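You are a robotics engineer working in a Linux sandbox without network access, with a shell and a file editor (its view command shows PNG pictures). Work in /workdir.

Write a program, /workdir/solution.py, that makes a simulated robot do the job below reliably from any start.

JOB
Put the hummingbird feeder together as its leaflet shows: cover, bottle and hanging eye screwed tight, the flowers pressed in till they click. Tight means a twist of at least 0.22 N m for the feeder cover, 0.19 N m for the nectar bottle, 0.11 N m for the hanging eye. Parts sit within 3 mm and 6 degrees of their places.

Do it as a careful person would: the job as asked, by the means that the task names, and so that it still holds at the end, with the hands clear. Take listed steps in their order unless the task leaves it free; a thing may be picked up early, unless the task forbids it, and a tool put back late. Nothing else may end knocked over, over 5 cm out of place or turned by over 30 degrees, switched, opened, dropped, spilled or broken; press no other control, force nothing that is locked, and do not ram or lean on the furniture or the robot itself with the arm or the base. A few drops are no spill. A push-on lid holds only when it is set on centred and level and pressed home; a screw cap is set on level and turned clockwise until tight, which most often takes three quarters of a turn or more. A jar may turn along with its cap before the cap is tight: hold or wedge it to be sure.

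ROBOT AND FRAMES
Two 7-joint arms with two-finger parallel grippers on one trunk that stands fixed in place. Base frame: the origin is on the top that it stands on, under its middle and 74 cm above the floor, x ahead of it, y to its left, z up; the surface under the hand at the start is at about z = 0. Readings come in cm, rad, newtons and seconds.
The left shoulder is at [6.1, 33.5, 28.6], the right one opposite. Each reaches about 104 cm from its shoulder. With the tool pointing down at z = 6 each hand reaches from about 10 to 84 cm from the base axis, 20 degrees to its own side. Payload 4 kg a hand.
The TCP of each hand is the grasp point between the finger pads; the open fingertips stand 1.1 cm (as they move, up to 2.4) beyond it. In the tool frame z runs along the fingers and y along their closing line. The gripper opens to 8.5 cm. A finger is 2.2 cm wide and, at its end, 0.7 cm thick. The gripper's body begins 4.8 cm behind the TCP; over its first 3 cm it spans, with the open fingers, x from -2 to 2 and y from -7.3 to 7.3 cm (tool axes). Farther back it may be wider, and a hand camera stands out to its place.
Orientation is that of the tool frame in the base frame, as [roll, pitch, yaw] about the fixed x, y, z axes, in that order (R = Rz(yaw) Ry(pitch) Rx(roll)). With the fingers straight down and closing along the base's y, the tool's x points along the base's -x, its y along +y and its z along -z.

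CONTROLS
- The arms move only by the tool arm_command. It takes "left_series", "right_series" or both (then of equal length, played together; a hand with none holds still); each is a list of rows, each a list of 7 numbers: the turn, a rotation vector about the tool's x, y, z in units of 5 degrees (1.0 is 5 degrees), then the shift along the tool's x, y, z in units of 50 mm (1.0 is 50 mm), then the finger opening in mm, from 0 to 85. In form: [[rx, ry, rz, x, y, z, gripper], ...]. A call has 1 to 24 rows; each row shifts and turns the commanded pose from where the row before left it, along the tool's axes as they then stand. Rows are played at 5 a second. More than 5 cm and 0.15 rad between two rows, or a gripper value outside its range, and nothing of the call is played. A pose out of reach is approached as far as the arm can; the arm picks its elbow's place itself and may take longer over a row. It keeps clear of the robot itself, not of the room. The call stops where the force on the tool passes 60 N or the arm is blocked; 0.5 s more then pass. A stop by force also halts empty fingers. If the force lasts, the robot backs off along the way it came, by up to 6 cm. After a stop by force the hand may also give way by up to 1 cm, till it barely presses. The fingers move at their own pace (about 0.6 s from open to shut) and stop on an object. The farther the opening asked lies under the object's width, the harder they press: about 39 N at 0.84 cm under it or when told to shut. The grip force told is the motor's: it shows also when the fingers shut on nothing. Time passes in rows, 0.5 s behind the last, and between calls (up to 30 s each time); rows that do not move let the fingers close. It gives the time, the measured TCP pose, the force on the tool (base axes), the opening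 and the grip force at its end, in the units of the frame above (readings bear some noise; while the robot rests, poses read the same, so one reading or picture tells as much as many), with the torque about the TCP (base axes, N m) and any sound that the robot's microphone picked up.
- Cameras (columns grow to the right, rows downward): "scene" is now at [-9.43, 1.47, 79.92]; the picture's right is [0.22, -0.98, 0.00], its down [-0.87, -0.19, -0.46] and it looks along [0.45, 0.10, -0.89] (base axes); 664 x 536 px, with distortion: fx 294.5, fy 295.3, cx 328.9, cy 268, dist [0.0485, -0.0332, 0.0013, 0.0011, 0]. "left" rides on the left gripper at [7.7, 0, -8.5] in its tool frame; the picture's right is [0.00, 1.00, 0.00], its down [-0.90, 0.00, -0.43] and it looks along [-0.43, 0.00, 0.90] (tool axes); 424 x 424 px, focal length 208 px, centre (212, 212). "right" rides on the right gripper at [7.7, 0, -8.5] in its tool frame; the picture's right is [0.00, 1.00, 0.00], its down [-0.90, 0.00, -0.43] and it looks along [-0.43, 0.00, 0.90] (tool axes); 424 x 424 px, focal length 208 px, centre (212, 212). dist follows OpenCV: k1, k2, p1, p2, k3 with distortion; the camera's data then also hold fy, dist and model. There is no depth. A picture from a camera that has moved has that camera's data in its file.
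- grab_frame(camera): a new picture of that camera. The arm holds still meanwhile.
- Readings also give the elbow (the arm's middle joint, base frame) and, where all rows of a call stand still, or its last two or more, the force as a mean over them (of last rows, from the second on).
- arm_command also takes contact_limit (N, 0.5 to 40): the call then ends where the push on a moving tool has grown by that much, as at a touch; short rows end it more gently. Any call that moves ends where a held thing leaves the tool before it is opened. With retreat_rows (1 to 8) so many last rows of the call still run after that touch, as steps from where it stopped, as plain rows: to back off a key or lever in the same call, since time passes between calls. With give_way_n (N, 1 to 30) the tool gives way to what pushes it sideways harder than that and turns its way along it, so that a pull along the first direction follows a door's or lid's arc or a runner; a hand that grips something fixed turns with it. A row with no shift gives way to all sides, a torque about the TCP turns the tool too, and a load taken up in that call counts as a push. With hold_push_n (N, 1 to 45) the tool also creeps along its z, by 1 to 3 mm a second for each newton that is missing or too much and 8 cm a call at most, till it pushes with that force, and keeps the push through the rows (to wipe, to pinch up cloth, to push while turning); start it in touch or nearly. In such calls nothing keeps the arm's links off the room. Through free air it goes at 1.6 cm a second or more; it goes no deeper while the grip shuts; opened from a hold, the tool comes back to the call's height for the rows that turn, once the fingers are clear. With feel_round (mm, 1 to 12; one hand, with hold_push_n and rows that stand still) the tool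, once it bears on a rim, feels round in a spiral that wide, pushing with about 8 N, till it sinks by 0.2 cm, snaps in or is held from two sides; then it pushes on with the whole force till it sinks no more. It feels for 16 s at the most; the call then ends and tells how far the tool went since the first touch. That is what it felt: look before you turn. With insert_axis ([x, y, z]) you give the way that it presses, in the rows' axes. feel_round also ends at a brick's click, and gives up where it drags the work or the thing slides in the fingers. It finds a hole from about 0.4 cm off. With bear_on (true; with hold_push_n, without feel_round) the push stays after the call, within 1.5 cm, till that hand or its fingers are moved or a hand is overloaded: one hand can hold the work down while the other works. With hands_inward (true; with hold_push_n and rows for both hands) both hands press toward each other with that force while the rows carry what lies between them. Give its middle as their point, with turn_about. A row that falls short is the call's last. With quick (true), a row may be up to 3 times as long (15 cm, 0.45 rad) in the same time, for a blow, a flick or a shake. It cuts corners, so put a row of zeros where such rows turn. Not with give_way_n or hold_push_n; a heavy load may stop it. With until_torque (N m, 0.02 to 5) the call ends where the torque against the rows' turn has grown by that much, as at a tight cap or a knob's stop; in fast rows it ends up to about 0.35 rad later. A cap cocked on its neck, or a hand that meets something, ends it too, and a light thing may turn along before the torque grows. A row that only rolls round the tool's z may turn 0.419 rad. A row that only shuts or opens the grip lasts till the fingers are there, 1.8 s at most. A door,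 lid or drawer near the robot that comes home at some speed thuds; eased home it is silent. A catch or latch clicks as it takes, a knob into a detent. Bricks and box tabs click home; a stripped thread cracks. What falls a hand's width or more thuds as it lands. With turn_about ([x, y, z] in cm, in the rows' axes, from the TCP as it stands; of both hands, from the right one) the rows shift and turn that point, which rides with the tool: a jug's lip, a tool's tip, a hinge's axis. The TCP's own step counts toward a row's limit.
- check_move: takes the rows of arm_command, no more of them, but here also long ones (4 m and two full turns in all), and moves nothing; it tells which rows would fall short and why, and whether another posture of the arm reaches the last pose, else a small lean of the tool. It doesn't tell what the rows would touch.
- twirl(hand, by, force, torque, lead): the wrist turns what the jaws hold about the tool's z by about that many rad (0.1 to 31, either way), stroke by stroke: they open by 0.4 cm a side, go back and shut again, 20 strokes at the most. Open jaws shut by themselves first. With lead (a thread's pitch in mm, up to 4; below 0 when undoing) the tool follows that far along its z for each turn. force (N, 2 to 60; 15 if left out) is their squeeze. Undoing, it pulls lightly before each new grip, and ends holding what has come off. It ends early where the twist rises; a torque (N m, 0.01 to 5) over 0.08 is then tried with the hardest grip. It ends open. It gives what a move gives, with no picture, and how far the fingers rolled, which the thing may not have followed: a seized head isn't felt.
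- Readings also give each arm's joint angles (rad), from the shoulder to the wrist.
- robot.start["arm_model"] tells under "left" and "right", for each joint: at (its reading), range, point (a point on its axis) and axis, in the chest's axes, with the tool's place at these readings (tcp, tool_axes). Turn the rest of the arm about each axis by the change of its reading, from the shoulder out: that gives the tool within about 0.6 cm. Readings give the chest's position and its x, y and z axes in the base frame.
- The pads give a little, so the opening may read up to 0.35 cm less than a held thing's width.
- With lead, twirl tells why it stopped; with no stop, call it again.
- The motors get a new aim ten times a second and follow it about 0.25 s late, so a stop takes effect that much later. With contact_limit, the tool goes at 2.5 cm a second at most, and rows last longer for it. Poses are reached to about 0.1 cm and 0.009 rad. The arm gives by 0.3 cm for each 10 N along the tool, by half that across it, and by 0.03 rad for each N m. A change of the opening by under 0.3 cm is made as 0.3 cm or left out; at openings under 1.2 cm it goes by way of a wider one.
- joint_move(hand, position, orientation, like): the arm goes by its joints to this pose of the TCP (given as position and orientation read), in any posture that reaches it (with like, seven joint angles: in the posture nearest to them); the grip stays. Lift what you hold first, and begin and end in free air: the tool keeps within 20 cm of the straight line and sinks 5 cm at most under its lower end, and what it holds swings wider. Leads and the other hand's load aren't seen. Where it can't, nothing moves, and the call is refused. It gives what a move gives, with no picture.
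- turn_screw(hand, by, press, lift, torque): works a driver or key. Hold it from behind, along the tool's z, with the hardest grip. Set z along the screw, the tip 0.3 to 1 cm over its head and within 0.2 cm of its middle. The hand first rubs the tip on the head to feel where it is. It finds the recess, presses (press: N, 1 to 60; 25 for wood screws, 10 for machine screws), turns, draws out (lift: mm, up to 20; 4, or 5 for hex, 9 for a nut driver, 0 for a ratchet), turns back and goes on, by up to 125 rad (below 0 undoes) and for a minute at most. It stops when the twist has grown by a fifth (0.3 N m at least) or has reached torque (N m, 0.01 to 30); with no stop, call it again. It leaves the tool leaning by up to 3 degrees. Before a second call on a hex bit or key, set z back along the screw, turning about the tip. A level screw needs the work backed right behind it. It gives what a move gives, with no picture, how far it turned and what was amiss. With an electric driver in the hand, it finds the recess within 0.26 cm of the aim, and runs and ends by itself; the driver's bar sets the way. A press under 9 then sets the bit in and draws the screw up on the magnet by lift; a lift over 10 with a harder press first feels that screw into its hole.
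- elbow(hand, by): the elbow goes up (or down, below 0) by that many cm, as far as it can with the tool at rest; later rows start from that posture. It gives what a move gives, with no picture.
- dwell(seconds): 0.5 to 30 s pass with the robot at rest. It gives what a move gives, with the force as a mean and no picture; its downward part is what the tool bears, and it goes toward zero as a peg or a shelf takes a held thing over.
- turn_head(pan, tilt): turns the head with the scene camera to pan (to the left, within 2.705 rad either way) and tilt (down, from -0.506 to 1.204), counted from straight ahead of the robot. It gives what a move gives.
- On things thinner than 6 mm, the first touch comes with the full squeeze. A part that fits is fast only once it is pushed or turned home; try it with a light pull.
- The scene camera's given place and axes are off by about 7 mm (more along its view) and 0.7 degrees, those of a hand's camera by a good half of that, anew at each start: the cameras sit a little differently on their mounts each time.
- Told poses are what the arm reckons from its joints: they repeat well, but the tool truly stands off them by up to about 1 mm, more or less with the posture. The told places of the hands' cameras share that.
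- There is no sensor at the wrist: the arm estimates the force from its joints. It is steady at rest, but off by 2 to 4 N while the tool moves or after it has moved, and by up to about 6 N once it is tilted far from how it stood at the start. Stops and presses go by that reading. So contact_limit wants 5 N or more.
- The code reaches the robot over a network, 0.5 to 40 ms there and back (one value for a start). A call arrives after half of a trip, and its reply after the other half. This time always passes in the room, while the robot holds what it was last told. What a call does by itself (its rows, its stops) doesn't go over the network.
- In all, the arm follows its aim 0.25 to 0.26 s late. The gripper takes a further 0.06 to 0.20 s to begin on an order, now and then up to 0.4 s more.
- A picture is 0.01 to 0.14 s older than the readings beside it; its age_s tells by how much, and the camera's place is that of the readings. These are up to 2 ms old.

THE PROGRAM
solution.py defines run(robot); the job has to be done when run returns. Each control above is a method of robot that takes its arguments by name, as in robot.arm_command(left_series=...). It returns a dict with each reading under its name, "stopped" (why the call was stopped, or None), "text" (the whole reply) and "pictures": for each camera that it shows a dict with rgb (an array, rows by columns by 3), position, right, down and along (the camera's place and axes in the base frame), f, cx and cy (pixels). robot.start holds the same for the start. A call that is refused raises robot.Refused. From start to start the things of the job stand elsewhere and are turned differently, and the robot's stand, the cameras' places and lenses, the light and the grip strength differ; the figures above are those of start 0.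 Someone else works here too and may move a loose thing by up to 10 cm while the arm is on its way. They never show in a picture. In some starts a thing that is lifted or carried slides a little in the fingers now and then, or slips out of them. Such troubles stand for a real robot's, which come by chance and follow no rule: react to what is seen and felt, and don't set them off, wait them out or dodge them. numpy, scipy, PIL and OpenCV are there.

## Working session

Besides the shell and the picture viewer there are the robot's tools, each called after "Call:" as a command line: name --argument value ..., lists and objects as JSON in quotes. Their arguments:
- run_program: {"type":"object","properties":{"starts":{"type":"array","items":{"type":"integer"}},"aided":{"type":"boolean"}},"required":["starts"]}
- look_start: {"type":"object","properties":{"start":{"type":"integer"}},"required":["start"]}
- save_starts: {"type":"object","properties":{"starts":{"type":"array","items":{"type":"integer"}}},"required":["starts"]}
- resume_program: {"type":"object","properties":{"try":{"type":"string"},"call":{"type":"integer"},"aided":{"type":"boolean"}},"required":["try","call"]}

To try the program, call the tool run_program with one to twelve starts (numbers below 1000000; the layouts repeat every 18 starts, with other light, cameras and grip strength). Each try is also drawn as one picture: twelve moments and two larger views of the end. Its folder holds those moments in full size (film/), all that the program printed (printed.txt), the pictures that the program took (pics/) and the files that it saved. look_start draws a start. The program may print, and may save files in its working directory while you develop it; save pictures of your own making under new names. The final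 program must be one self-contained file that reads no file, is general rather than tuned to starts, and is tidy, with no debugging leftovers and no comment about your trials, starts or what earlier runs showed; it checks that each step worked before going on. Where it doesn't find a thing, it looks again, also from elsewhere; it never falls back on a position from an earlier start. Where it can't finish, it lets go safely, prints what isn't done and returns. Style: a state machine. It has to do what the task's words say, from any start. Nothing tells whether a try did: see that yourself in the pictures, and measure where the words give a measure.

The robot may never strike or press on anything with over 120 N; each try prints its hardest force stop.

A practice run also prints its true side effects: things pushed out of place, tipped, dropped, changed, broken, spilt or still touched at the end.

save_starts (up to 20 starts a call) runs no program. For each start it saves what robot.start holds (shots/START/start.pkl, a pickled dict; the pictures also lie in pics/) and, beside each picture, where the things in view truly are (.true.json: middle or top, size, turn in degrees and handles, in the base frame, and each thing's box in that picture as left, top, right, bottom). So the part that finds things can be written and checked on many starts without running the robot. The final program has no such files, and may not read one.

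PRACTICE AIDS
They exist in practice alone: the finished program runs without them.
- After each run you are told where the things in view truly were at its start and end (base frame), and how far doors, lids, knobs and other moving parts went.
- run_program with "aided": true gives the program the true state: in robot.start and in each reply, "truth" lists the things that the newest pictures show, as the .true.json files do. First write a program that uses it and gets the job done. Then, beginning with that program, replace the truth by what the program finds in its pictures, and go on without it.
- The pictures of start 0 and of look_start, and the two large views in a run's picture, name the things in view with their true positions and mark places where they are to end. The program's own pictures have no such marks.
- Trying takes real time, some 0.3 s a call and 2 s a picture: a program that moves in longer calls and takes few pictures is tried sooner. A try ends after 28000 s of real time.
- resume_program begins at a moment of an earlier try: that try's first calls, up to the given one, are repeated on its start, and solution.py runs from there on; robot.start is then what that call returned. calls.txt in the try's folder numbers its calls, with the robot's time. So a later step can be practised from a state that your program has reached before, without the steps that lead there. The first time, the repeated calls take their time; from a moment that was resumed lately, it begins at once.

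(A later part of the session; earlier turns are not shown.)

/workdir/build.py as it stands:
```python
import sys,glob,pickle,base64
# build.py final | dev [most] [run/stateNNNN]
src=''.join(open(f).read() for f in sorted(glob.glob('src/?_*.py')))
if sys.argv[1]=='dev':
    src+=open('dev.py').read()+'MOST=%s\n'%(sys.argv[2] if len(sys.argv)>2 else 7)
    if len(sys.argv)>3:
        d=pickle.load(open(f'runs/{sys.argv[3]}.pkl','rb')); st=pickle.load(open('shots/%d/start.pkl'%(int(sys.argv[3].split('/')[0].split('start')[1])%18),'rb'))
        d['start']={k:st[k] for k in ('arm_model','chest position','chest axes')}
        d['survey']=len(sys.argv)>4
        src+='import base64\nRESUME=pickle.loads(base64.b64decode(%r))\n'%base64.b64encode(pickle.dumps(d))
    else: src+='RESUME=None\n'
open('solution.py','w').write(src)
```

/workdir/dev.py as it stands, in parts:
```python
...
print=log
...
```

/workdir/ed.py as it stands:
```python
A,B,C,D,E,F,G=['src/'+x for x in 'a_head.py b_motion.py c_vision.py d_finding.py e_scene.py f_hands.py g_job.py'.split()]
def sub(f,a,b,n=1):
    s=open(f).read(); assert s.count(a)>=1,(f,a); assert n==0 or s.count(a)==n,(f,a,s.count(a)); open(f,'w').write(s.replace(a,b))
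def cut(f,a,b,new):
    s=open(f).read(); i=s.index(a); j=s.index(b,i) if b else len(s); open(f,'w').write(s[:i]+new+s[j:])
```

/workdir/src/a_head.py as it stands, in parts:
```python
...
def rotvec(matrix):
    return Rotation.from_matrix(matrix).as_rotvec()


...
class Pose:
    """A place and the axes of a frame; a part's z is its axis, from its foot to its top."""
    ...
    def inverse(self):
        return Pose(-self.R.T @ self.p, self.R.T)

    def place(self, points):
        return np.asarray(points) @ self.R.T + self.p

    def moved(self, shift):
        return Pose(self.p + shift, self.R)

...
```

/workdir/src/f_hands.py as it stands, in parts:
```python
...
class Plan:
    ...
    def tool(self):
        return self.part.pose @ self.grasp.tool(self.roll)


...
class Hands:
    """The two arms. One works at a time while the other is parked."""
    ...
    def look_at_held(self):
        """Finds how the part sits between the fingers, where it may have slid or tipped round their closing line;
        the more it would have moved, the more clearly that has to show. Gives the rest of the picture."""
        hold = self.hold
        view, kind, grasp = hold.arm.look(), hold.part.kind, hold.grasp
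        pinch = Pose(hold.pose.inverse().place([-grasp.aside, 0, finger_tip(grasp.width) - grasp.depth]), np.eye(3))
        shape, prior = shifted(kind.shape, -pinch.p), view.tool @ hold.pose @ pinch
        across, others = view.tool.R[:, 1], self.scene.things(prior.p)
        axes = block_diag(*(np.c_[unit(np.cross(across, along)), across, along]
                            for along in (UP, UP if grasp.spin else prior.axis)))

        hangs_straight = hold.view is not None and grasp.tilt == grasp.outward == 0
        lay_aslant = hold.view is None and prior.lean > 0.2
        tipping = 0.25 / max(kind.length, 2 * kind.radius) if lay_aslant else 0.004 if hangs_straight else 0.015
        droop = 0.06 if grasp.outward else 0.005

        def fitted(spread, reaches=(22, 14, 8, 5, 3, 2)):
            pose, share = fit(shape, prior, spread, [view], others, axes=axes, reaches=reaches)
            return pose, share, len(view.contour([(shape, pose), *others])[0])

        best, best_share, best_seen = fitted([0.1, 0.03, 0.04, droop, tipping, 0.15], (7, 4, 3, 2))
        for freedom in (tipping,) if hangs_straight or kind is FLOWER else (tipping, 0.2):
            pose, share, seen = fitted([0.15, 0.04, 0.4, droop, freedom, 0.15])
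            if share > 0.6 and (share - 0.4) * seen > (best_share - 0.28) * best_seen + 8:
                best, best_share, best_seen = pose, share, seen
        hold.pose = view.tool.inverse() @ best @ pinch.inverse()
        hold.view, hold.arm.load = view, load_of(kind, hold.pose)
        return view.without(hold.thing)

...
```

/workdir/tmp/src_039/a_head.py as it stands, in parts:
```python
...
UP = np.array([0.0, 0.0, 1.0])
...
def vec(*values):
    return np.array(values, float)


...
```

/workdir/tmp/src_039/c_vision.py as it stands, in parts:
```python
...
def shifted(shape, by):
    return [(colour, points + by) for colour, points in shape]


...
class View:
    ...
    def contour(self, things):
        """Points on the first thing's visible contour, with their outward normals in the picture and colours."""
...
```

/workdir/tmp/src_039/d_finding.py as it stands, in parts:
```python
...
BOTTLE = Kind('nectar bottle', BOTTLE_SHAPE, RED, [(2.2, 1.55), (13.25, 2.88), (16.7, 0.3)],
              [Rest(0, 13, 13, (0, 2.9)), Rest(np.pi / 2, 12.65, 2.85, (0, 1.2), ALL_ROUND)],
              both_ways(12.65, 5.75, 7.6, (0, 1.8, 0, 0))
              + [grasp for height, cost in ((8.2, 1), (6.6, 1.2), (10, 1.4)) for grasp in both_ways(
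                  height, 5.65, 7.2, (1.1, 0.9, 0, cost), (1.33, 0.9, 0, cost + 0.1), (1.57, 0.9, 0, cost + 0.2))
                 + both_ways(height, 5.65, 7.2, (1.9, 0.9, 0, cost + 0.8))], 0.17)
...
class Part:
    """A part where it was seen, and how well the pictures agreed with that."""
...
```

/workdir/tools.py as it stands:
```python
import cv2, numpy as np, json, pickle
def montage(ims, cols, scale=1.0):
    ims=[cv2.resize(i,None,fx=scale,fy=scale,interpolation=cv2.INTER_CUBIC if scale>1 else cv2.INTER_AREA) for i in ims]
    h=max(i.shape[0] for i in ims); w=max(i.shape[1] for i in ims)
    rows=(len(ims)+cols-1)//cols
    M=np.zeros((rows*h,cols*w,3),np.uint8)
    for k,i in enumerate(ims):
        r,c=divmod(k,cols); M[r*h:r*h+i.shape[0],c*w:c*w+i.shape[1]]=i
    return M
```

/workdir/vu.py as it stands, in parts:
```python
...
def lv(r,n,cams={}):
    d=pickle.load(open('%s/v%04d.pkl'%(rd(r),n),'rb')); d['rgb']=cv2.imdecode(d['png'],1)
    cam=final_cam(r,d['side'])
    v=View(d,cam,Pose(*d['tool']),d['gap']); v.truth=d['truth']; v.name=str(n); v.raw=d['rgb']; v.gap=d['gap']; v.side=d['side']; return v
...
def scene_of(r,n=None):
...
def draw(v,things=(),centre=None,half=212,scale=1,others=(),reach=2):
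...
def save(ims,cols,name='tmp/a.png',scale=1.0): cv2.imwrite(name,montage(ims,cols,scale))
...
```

View /workdir/tmp/a.png

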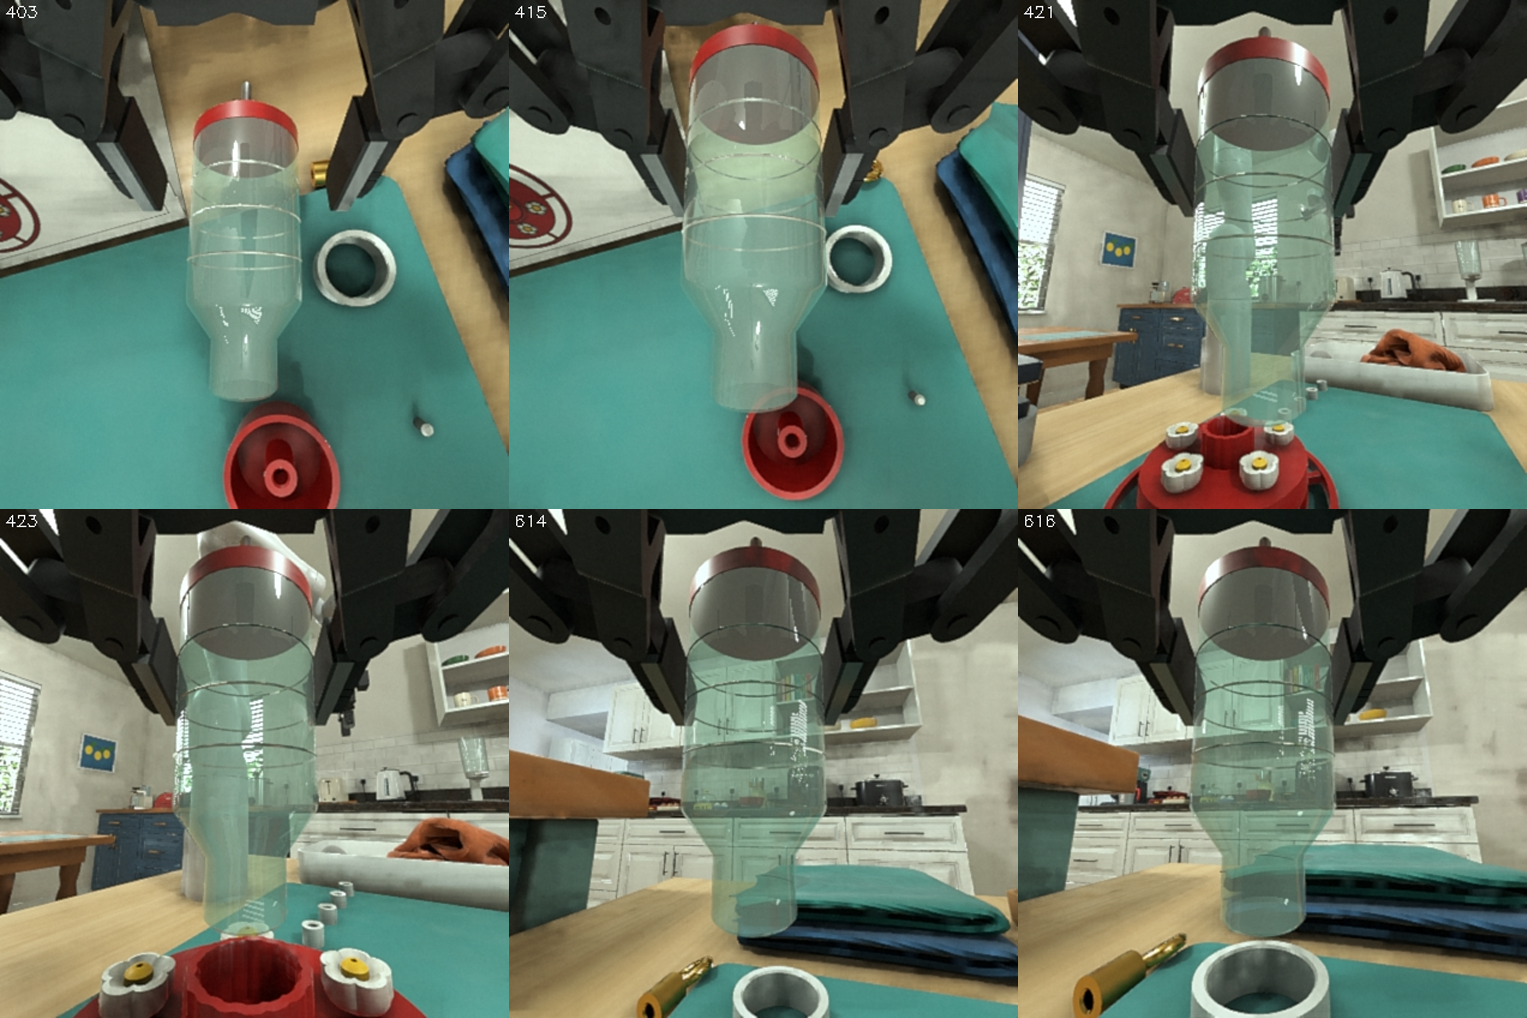

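```bash
cd /workdir; cat bh.py; sed -n 95,277p src/c_vision.py
```

```text
# benchmark of look_at_held: python3 bh.py name RUN...
from vu import *
import re
name=sys.argv[1]; kind=[k for n,k in KINDS.items() if name in n][0]; tot=0; E=[]
class A: pass
import vu; of=vu.fit; FL=[]
def ff(shape,*a,**k):
    p,sh=of(shape,*a,**k); FL.append('%.2f/%d/%.0f'%(sh,len(a[2][0].contour([(shape,p),*a[3]])[0]),np.degrees(p.lean))); return p,sh
vu.fit=ff
for r in [os.path.basename(d) for p in sys.argv[2:] for d in sorted(glob.glob('runs/'+p+'*'))]:
    if not os.path.exists(rd(r)+'/log.txt'): continue
    L=open(rd(r)+'/log.txt').read().split('\n'); plan=None
    for i,l in enumerate(L):
        if ' plan ' in l: plan=l; h=None
        if 'held '+name not in l or 'ERR' not in l: continue
        n=int(l[1:].split()[0]); v=lv(r,n); s=scene_of(r,n); s.loose=[p for p in s.loose if p.kind is not kind]
        if h is None:
            tilt,hh=map(float,re.search(r'tilt (\S+) h (\S+)',plan).groups())
            g=min(kind.grasps,key=lambda g:abs(g.tilt-tilt)+abs(g.height-hh))
            if kind is RING: g=max(kind.grasps,key=lambda g:likeness((kind.shape,v.tool@g.tool(g.rolls[0]).inverse()),[v]))
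            h=Hands.__new__(Hands); h.scene=s; a=A(); first=True
            class H(Hold):
                thing=property(lambda self:(kind.shape,self.view.tool@self.pose))
            rolls=g.rolls if kind is EYE or kind is COVER else g.rolls[:1]
            h.hold=H(a,Part(kind,None),g,max((g.tool(x).inverse() for x in rolls),key=lambda q:likeness((kind.shape,v.tool@q),[v])))
        a.look=lambda:v; FL.clear(); w=v.tool@h.hold.pose
        h.look_at_held(); first=False
        w=v.tool@h.hold.pose; mid=w.place(UP*kind.length/2); t=min(tr(v,name),key=lambda t:np.linalg.norm(mid-t['centre']))
        old=np.linalg.norm(vec(*re.search(r'ERR \[(.*?)\]',l).group(1).split())); e=np.linalg.norm(mid-t['centre']); ol=float(re.search(r'lean (\d+)',l).group(1)); E.append((old,e,float(FL[0][:4])))
        lim=3 if kind in (BOTTLE,RING) else 6
        if e>.33 or old>.33 or abs(np.degrees(w.lean)-t['tilt'])>lim or abs(ol-t['tilt'])>lim: print(r,n,'true',t['tilt'],'old %.2f %.0f'%(old,ol),'new %.2f %.0f'%(e,np.degrees(w.lean)),*FL,flush=True)
print(name,len(E),np.median(E,0),np.percentile(E,90,0),np.percentile(np.array(E)[:,2],[0,2,5,10,25]))
class View:
    """One picture of a hand camera."""

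    def __init__(self, picture, camera, tool, gap):
        self.camera, self.tool = camera, tool
        axes = np.stack([picture['right'], picture['down'], picture['along']], 1)
        self.told = Pose(vec(*picture['position']), Rotation.from_matrix(axes).as_matrix())
        self.focal, self.centre = picture['f'], vec(picture['cx'], picture['cy'])
        self.rgb = cv2.GaussianBlur(picture['rgb'].astype(np.float32), (0, 0), 0.6) + 4
        self.size = np.array(self.rgb.shape[1::-1])
        self.colours = self.classify()
        self.blind = np.zeros(self.rgb.shape[:2], np.uint8)
        for points in gripper_pieces(gap):
            cv2.fillConvexPoly(self.blind, cv2.convexHull(np.int32(self.project(tool.place(points)))), 1)
        self.blind = cv2.dilate(self.blind, np.ones((5, 5) if camera.calibrated else (21, 21))) > 0

    def classify(self):
        """For each colour, how well every pixel matches it."""
        red, green, blue = cv2.split(self.rgb)
        warm, cool = np.log(red / green), np.log(blue / green)
        teal = (warm < -0.35) & (np.abs(cool) < 0.3)
        if self.camera.cast is None and teal.mean() > 0.05:
            self.camera.cast = np.median(warm[teal]) + 0.55, np.median(cool[teal])
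        cast = self.camera.cast or (0, 0)
        warm, cool = warm - cast[0], cool - cast[1]
        rosy = warm + 1.2 * np.minimum(cool, 0)
        around = cv2.morphologyEx(red, cv2.MORPH_CLOSE, disc(19))
        rough = cv2.morphologyEx(np.log(green), cv2.MORPH_GRADIENT, disc(3))
        wood = ramp(warm, -0.1, 0.02) * ramp(cool, -0.55, -0.42) * ramp(rough, 0.3, 0.15)
        wood = cv2.dilate(cv2.erode(wood, disc(7)), disc(9))
        light = green / np.percentile(green, 80)
        white = ramp(warm, -0.42, -0.2) * ramp(warm - cool, 0.36, 0.2) * ramp(light, 0.15, 0.35)
        by_white = cv2.dilate(cv2.erode(white, disc(3)), disc(13)) * (1 - wood)
        yellow = np.maximum(ramp(-cool, 0.38, 0.65), ramp(-cool, 0.15, 0.4) * by_white)
        brass = np.maximum(ramp(warm, -0.4, -0.15) * ramp(cool, -0.05, -0.18), ramp(cool, -0.13, -0.25))
        return {RED: 0.75 * ramp(rosy, 0.06, 0.24) + 0.25 * ramp(rosy, 0.25, 0.7),
                YELLOW: yellow * ramp(warm, 0.75, 0.55),
                BRASS: brass * ramp(warm, 0.75, 0.55) * (1 - wood),
                WHITE: white,
                GLASS: ramp(warm, -0.48, -0.38) * ramp(warm, 0.08, -0.02) * ramp(light, 0.45, 0.7),
                STEEL: ramp(warm, -0.4, -0.15) * ramp(warm, 0.7, 0.25) * ramp(cool, -0.25, -0.1),
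                HOLE: ramp(red / around, 0.85, 0.45),
                TEAL: ramp(warm, -0.15, -0.4)}

    @property
    def pose(self):
        return self.told @ self.camera.mount

    def carried_to(self, tool):
        """The same camera with the hand at another pose, to tell what would be in sight from there."""
        view = copy(self)
        view.tool, view.told = tool, tool @ self.tool.inverse() @ self.told
        return view

    def without(self, thing):
        """The same picture, blind to where the thing shows."""
        view = copy(self)
        view.blind = cv2.dilate(self.paint([thing])[0], np.ones((3, 3))) > 0
        return view

    def project(self, points):
        pose = self.pose
        local = (points - pose.p) @ pose.R
        return local[..., :2] / np.maximum(local[..., 2:], 0.3) * self.focal + self.centre

    def inside(self, pixels):
        return ((pixels > 2) & (pixels < self.size - 3)).all(-1)

    def paint(self, things):
        """A picture of the things, (shape, pose) each: per pixel the nearest piece's colour, plus 16 for
        all things but the first; and the outline of each of the first thing's pieces."""
        labels, pieces, outlines = np.zeros(self.size[::-1], np.uint8), [], []
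        eye = self.pose.p
        for number, (shape, pose) in enumerate(things):
            points = pose.place(np.vstack([piece for _, piece in shape]))
            pixels, first = self.project(points).astype(np.float32), 0
            if number == 0:
                floor = points[:, 2].min() + 0.3
            for colour, piece in shape:
                hull = first + cv2.convexHull(pixels[first:first + len(piece)], returnPoints=False)[:, 0]
                depth = np.linalg.norm(pose.p + pose.axis * (piece[0, 2] + piece[-1, 2]) / 2 - eye)
                if number and points[hull, 2].max() < floor:
                    depth += 1000
                pieces.append((depth, colour + 16 * (number > 0 and colour != HIDDEN), pixels[hull]))
                first += len(piece)
                if number == 0 and colour != HIDDEN:
                    outlines.append((colour, points[hull], pixels[hull]))
        for _, label, polygon in sorted(pieces, key=lambda piece: -piece[0]):
            cv2.fillConvexPoly(labels, np.round(polygon * 8).astype(np.int32), label, shift=3)
        labels[self.blind] = HIDDEN
        return labels, outlines

    def contrast(self, things):
        """Per colour of the first thing: how much better it fills its silhouette than the border round it,
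        and how many pixels of it are in sight."""
        labels, outlines = self.paint(things)
        extent = np.vstack([pixels for _, _, pixels in outlines])
        (left, top), (right, bottom) = np.clip([extent.min(0) - 6, extent.max(0) + 6], 0, self.size).astype(int)
        labels, result = labels[top:bottom, left:right], {}
        for colour in {colour for colour, _, _ in outlines}:
            own, seen = labels == colour, self.colours[colour][top:bottom, left:right]
            if own.sum() > 3:
                near = cv2.dilate(own.astype(np.uint8), np.ones((7, 7))) > 0
                border = near & (labels % 16 != colour) & (labels != HIDDEN)
                result[colour] = seen[own].mean() - seen[border].sum() / max(border.sum(), 1), own.sum()
        return result

    def contour(self, things):
        """Points on the first thing's visible contour, with their outward normals in the picture and colours."""
        labels, outlines = self.paint(things)
        colours = np.concatenate([np.full(len(points), colour) for colour, points, _ in outlines])
        starts, ends = (np.vstack([np.roll(points, -k, 0) for _, points, _ in outlines]) for k in (0, 1))
        tips = self.project(np.stack([starts, ends]))
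        sides, in_frame = tips[1] - tips[0], ((tips.max(0) > 0) & (tips.min(0) < self.size)).all(1)
        lengths = np.minimum(np.linalg.norm(sides, axis=1), self.size.sum()) * in_frame
        along = np.arange(0.1, lengths.sum(), max(1.5, lengths.sum() / 2500))
        side = np.searchsorted(np.cumsum(lengths), along)
        share = (np.cumsum(lengths)[side] - along) / lengths[side]
        points = ends[side] + (starts - ends)[side] * share[:, None]
        normals, colours, pixels = unit(sides[side][:, ::-1] * [1, -1]), colours[side], self.project(points)
        inner, outer = (labels[tuple(np.clip(np.round(pixels + normals * way), 0, self.size - 1).astype(int).T[::-1])]
                        for way in (-0.8, 1.8))
        free = self.inside(pixels) & (inner == colours) & (outer % 16 != colours) & (outer != HIDDEN)
        return points[free], normals[free], colours[free]

    def edges(self, points, normals, colours, reach):
        """For each contour point, how far along its normal the picture has a matching edge, and how clear it is."""
        steps = np.arange(-reach - 1.5, reach + 1.6, 0.5)
        pixels = self.project(points)[:, None] + normals[:, None] * steps[:, None]
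        rgb, match = sample(self.rgb, pixels), np.zeros(pixels.shape[:2])
        for colour in set(colours):
            match[colours == colour] = sample(self.colours[colour], pixels[colours == colour])
        change = np.linalg.norm(rgb[:, 2:-4] - rgb[:, 4:-2], axis=-1) / rgb[:, 3:-3].max(-1) ** 0.25
        gate = ramp(match[:, :-6] - match[:, 6:], 0.1, 0.5)
        strength, steps, rows = change * gate, steps[3:-3], np.arange(len(points))
        peaks = strength[:, 1:-1] * (strength[:, 1:-1] >= np.maximum(strength[:, :-2], strength[:, 2:]))
        best = 1 + (peaks * np.exp(-0.7 * (steps[1:-1] / reach) ** 2)).argmax(1)
        before, peak, after = (strength[rows, best + k] for k in (-1, 0, 1))
        offset = steps[best] + 0.25 * np.clip((after - before) / np.maximum(2 * peak - before - after, 1e-6), -2, 2)
        return offset, gate[rows, best] * (peaks.max(1) > 0)


def nudged(pose, change):
    return Pose(pose.p + change[:3], rot(change[3:]) @ pose.R)


def fit(shape, prior, spread, views, others=(), start=None, axes=np.eye(6), reaches=(8, 5, 3, 2), mount_spread=None):
    """The pose at which the shape's contour lies best on the edges in the views, and the share of the contour
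    that the views confirm. `spread` tells how far it may be from the prior: shifts and turns along `axes`.
    With a `mount_spread` the camera's place on its mount is corrected too. Each colour may show wider or
    narrower than it is by about its fringe, in pixels."""
    pose, camera = start or prior, views[0].camera
    stiffness = block_diag(axes @ np.diag(1 / np.square(spread)) @ axes.T, np.diag(1 / FRINGES ** 2),
                           np.diag(1 / np.square(mount_spread or [])))
    for reach in reaches:
        rows = []
        for view in views:
            points, normals, colours = view.contour([(shape, pose), *others])
            if len(points):
                eye = view.pose
                local = (points - eye.p) @ eye.R
                slope = np.c_[normals, -(normals * local[:, :2]).sum(1) / local[:, 2]] * view.focal / local[:, 2:]
                pull = slope @ eye.R.T
                rows.append(np.c_[pull, np.cross(points - pose.p, pull), np.eye(HIDDEN)[colours],
                                  -slope, -np.cross(local, slope), *view.edges(points, normals, colours, reach),
                                  1 / np.sqrt(1 + np.bincount(colours)[colours] / 6)])
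        if not rows:
            return prior, 0.0
        slopes, (offsets, clear, share) = np.vstack(rows)[:, :len(stiffness)], np.vstack(rows)[:, -3:].T
        astray = np.r_[pose.p - prior.p, rotvec(pose.R @ prior.R.T), np.zeros(HIDDEN),
                       camera.mount.p, rotvec(camera.mount.R)][:len(stiffness)]
        miss = offsets
        for width in (reach, reach / 2, reach / 3, reach / 3):
            weights = clear * share / 0.6 ** 2 / (1 + (miss / max(width, 1.0)) ** 2) ** 2
            change = np.linalg.solve(slopes.T * weights @ slopes + stiffness,
                                     slopes.T @ (weights * offsets) - stiffness @ astray)
            miss = offsets - slopes @ change
        pose = nudged(pose, change[:6])
        if mount_spread:
            camera.mount = camera.mount @ Pose(change[-6:-3], rot(change[-3:]))
    return pose, float(np.average((clear > 0.5) & (np.abs(miss) < 1.1), weights=share))
```

```bash
cd /workdir; cat > u37.py <<'EOF'
from vu import *
import vu
r='039_start101'; kind=BOTTLE
s=scene_of(r,415); s.loose=[p for p in s.loose if p.kind is not kind]
g=min(kind.grasps,key=lambda g:abs(g.tilt+1.33)+abs(g.height-8.2))
class A: pass
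class H(Hold):
    thing=property(lambda self:(kind.shape,self.view.tool@self.pose))
h=Hands.__new__(Hands); h.scene=s; a=A(); h.hold=H(a,Part(kind,None),g,g.tool(0).inverse())
of=vu.fit
def ff(shape,prior,*a,**k):
    p,sh=of(shape,prior,*a,**k); v=a[1][0]
    print('   fit',a[0],'share %.2f'%sh,'d',p.p-prior.p,'rot',np.degrees(rotvec(p.R@prior.R.T)),'neck',p.place(vec(0,0,-8.2))-prior.place(vec(0,0,-8.2)),'seen',len(v.contour([(shape,p)])[0])); return p,sh
vu.fit=ff
ims=[]
for n in (415,421,423,614,616):
    v=lv(r,n); a.look=lambda:v; print(n); h.look_at_held(); ims.append(draw(v,[h.hold.thing],scale=1.2))
    if n==415: p0=h.hold.pose
    else:
        pr=v.tool@p0
        for dz in (0,-.3,-.6,-.9):
            pin=Pose(vec(0,0,8.2),np.eye(3)); 
            p,sh=of(shifted(kind.shape,-pin.p),(pr@pin),[.15,.15,.4,.02,.02,.02],[v],start=(pr@pin).moved(UP*dz),reaches=(7,4,3,2))
            print('      from',dz,'share %.2f'%sh,'d',p.p-(pr@pin).p,'rot',np.degrees(rotvec(p.R@pr.R.T)))
save(ims,3)
EOF
python3 u37.py
```

```text
415
   fit [0.1, 0.03, 0.04, 0.005, 0.014970059880239521, 0.15] share 0.76 d [-0.   -0.03 -0.  ] rot [ 3.84 -1.69 -0.01] neck [-0.01 -0.04 -0.09] seen 272
   fit [0.15, 0.04, 0.4, 0.005, 0.014970059880239521, 0.15] share 0.80 d [-0.01 -0.02 -0.03] rot [ 8.35 -2.85 -0.26] neck [-0.01 -0.02 -0.11] seen 274
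   fit [0.15, 0.04, 0.4, 0.005, 0.2, 0.15] share 0.77 d [ 0.   -0.05  0.1 ] rot [ 3.55 -2.45 -0.13] neck [-0.   -0.05 -0.11] seen 277
421
   fit [0.1, 0.03, 0.04, 0.005, 0.015, 0.15] share 0.20 d [ 0.03 -0.09 -0.05] rot [-0.45 -0.12  2.26] neck [ 0.05 -0.15 -0.05] seen 279
   fit [0.15, 0.04, 0.4, 0.005, 0.015, 0.15] share 0.53 d [-0.15  0.08 -0.44] rot [0.55 0.52 2.12] neck [-0.22  0.16 -0.44] seen 298
   fit [0.15, 0.04, 0.4, 0.005, 0.2, 0.15] share 0.56 d [-0.15  0.07 -0.47] rot [ 1.5   1.03 -1.71] neck [-0.29  0.29 -0.47] seen 297
      from 0 share 0.50 d [-0.17  0.07 -0.44] rot [ 1.17  0.66 -0.22]
      from -0.3 share 0.49 d [-0.16  0.06 -0.45] rot [ 1.06  0.68 -0.16]
      from -0.6 share 0.45 d [-0.14  0.02 -0.52] rot [ 1.37  0.79 -0.33]
      from -0.9 share 0.51 d [-0.16  0.06 -0.45] rot [ 1.04  0.7  -0.16]
423
   fit [0.1, 0.03, 0.04, 0.005, 0.015, 0.15] share 0.23 d [ 0.06 -0.11 -0.1 ] rot [-0.75 -0.3  -2.46] neck [ 0.1  -0.22 -0.1 ] seen 286
   fit [0.15, 0.04, 0.4, 0.005, 0.015, 0.15] share 0.55 d [-0.15  0.14 -0.4 ] rot [ 0.97  0.83 11.73] neck [-0.28  0.28 -0.4 ] seen 294
   fit [0.15, 0.04, 0.4, 0.005, 0.2, 0.15] share 0.55 d [-0.07  0.04 -0.56] rot [4.32 2.69 6.57] neck [-0.49  0.63 -0.53] seen 302
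      from 0 share 0.53 d [-0.12  0.06 -0.46] rot [ 0.83  0.86 -0.1 ]
      from -0.3 share 0.58 d [-0.12  0.05 -0.48] rot [ 1.09  0.96 -0.07]
      from -0.6 share 0.57 d [-0.12  0.05 -0.49] rot [ 1.3   1.06 -0.05]
      from -0.9 share 0.31 d [-0.13  0.08 -0.78] rot [ 0.6   0.64 -0.11]
614
   fit [0.1, 0.03, 0.04, 0.005, 0.015, 0.15] share 0.18 d [-0.02  0.02 -0.07] rot [-0.25  0.08  3.43] neck [-0.03 -0.01 -0.07] seen 293
   fit [0.15, 0.04, 0.4, 0.005, 0.015, 0.15] share 0.55 d [ 0.06 -0.31 -0.27] rot [-1.38 -0.18 -1.09] neck [ 0.08 -0.51 -0.26] seen 297
   fit [0.15, 0.04, 0.4, 0.005, 0.2, 0.15] share 0.54 d [ 0.04 -0.21 -0.31] rot [-3.48 -0.73  2.34] neck [ 0.15 -0.71 -0.29] seen 292
      from 0 share 0.50 d [ 0.04 -0.13 -0.44] rot [-0.63 -0.16  0.17]
      from -0.3 share 0.54 d [ 0.04 -0.14 -0.46] rot [-0.88 -0.29  0.02]
      from -0.6 share 0.55 d [ 0.04 -0.14 -0.46] rot [-0.88 -0.28  0.01]
      from -0.9 share 0.53 d [ 0.04 -0.14 -0.46] rot [-0.89 -0.28 -0.01]
616
   fit [0.1, 0.03, 0.04, 0.005, 0.015, 0.15] share 0.37 d [ 0.02 -0.05 -0.06] rot [-0.98 -0.37  4.78] neck [ 0.08 -0.19 -0.06] seen 293
   fit [0.15, 0.04, 0.4, 0.005, 0.015, 0.15] share 0.57 d [ 0.08 -0.31 -0.17] rot [-1.13 -0.16 -3.94] neck [ 0.09 -0.48 -0.17] seen 294
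   fit [0.15, 0.04, 0.4, 0.005, 0.2, 0.15] share 0.54 d [ 0.05 -0.21 -0.26] rot [-4.33 -0.97 -3.37] neck [ 0.17 -0.84 -0.24] seen 295
      from 0 share 0.56 d [ 0.03 -0.11 -0.42] rot [-0.8  -0.14 -0.05]
      from -0.3 share 0.55 d [ 0.04 -0.11 -0.42] rot [-0.78 -0.11  0.09]
      from -0.6 share 0.57 d [ 0.04 -0.11 -0.42] rot [-0.72 -0.11  0.09]
      from -0.9 share 0.29 d [ 0.05 -0.16 -0.85] rot [-0.38 -0.03  0.06]
```

```bash
cd /workdir; (for k in bottle cover ring; do python3 bh.py $k 031 036; done > tmp/bh_before.txt 2>&1 &) ; for k in flower moat eye; do python3 bh.py $k 031 036; done > tmp/bh_before2.txt 2>&1; sleep 5; cat tmp/bh_before.txt tmp/bh_before2.txt | cut -c1-170
```

```text
036_start74 329 true 1 old 0.35 1 new 0.37 1 0.11/245/0 0.68/266/1 0.71/267/1
036_start74 331 true 0 old 0.32 1 new 0.35 0 0.61/262/0 0.65/263/0 0.65/266/0
bottle 56 [0.11 0.11 0.72] [0.23 0.23 0.83] [0.11 0.25 0.37 0.45 0.63]
cover 55 [0.11 0.11 0.91] [0.16 0.16 0.97] [0.62 0.68 0.73 0.76 0.82]
036_start73 61 true 1 old 0.33 0 new 0.40 1 0.88/210/1 0.92/209/1 0.91/207/1
036_start74 102 true 4 old 0.25 0 new 0.08 4 0.85/404/4 0.86/404/4 0.87/402/3
036_start75 62 true 4 old 0.41 2 new 0.15 4 0.79/249/4 0.88/258/3 0.90/260/3
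036_start75 64 true 3 old 0.42 0 new 0.14 3 0.87/422/3 0.86/427/3 0.86/426/3
ring 54 [0.17 0.16 0.84] [0.25 0.24 0.88] [0.65 0.67 0.68 0.7  0.75]
036_start74 219 true 1 old 0.41 0 new 0.41 0 0.89/134/0 0.92/136/0
036_start74 221 true 6 old 0.44 0 new 0.44 0 0.83/134/0 0.84/133/0
flower 296 [0.11 0.11 0.77] [0.21 0.21 0.86] [0.25 0.45 0.54 0.6  0.7 ]
036_start84 490 true 1 old 0.55 0 new 0.55 0 0.32/92/0 0.74/96/0
036_start84 492 true 0 old 0.52 0 new 0.51 0 0.68/80/0 0.67/81/0
036_start86 464 true 0 old 0.45 0 new 0.45 0 0.35/101/0 0.62/102/0
moat 51 [0.12 0.12 0.99] [0.18 0.18 1.  ] [0.32 0.35 0.58 0.82 0.95]
031_start59 628 true 82 old 0.56 86 new 0.61 90 0.68/29/90 0.86/38/83 0.89/38/81
031_start59 631 true 4 old 0.60 1 new 0.65 3 0.60/30/3 0.63/31/3 0.77/35/1
031_start59 633 true 3 old 0.57 0 new 0.65 4 0.64/29/4 0.71/31/4 0.88/32/1
031_start65 825 true 87 old 0.42 98 new 0.84 95 0.25/166/95 0.29/160/96 0.31/148/96
036_start86 494 true 1 old 0.38 0 new 0.38 0 0.52/181/0 0.55/186/0 0.56/186/1
eye 57 [0.1  0.1  0.83] [0.26 0.27 1.  ] [0.25 0.48 0.52 0.58 0.77]
```

```bash
cd /workdir; cat > e.py <<'EOF'
from ed import *
sub(F,'''            if share > 0.6 and (share - 0.4) * seen > (best_share - 0.28) * best_seen + 8:''','''            if share > min(0.6, best_share + 0.24) and (share - 0.4) * seen > (best_share - 0.28) * best_seen + 8:''')
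EOF
python3 e.py; (for k in bottle cover ring; do python3 bh.py $k 031 036; done > tmp/bh_after.txt 2>&1 &) ; for k in flower moat eye; do python3 bh.py $k 031 036; done > tmp/bh_after2.txt 2>&1; sleep 5; diff tmp/bh_before.txt tmp/bh_after.txt; diff tmp/bh_before2.txt tmp/bh_after2.txt; python3 u37.py | grep -v from
```

```text
415
   fit [0.1, 0.03, 0.04, 0.005, 0.014970059880239521, 0.15] share 0.76 d [-0.   -0.03 -0.  ] rot [ 3.84 -1.69 -0.01] neck [-0.01 -0.04 -0.09] seen 272
   fit [0.15, 0.04, 0.4, 0.005, 0.014970059880239521, 0.15] share 0.80 d [-0.01 -0.02 -0.03] rot [ 8.35 -2.85 -0.26] neck [-0.01 -0.02 -0.11] seen 274
   fit [0.15, 0.04, 0.4, 0.005, 0.2, 0.15] share 0.77 d [ 0.   -0.05  0.1 ] rot [ 3.55 -2.45 -0.13] neck [-0.   -0.05 -0.11] seen 277
421
   fit [0.1, 0.03, 0.04, 0.005, 0.015, 0.15] share 0.20 d [ 0.03 -0.09 -0.05] rot [-0.45 -0.12  2.26] neck [ 0.05 -0.15 -0.05] seen 279
   fit [0.15, 0.04, 0.4, 0.005, 0.015, 0.15] share 0.53 d [-0.15  0.08 -0.44] rot [0.55 0.52 2.12] neck [-0.22  0.16 -0.44] seen 298
   fit [0.15, 0.04, 0.4, 0.005, 0.2, 0.15] share 0.56 d [-0.15  0.07 -0.47] rot [ 1.5   1.03 -1.71] neck [-0.29  0.29 -0.47] seen 297
423
   fit [0.1, 0.03, 0.04, 0.005, 0.015, 0.15] share 0.57 d [ 0.01 -0.02 -0.02] rot [ 0.3   0.28 -3.28] neck [-0.02  0.02 -0.02] seen 298
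   fit [0.15, 0.04, 0.4, 0.005, 0.015, 0.15] share 0.57 d [ 0.01 -0.04 -0.06] rot [ 0.71  0.55 -4.64] neck [-0.05  0.08 -0.05] seen 298
   fit [0.15, 0.04, 0.4, 0.005, 0.2, 0.15] share 0.58 d [ 0.02 -0.04 -0.13] rot [ 1.89  1.31 -3.43] neck [-0.15  0.24 -0.12] seen 301
614
   fit [0.1, 0.03, 0.04, 0.005, 0.015, 0.15] share 0.52 d [-0.05 -0.03 -0.02] rot [-0.11  0.32  0.08] neck [-0.09 -0.04 -0.02] seen 297
   fit [0.15, 0.04, 0.4, 0.005, 0.015, 0.15] share 0.52 d [-0.06 -0.05 -0.03] rot [-0.23  0.23  0.9 ] neck [-0.08 -0.08 -0.03] seen 295
   fit [0.15, 0.04, 0.4, 0.005, 0.2, 0.15] share 0.53 d [-0.06 -0.04 -0.04] rot [-0.5   0.22  2.03] neck [-0.08 -0.1  -0.04] seen 297
616
   fit [0.1, 0.03, 0.04, 0.005, 0.015, 0.15] share 0.56 d [-0.02 -0.    0.01] rot [-0.21  0.04  1.49] neck [-0.01 -0.03  0.01] seen 295
   fit [0.15, 0.04, 0.4, 0.005, 0.015, 0.15] share 0.55 d [-0.02 -0.01  0.01] rot [-0.21  0.03  0.74] neck [-0.02 -0.04  0.01] seen 300
   fit [0.15, 0.04, 0.4, 0.005, 0.2, 0.15] share 0.54 d [-0.03  0.03 -0.03] rot [-1.43 -0.19  0.52] neck [ 0.01 -0.17 -0.02] seen 297
```

```bash
cd /workdir; awk 'length>120' src/*.py | wc -l; python3 build.py dev 7 && python3 -c "import ast;ast.parse(open('solution.py').read())" && cp -r src tmp/src_040
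```

```text
0
```

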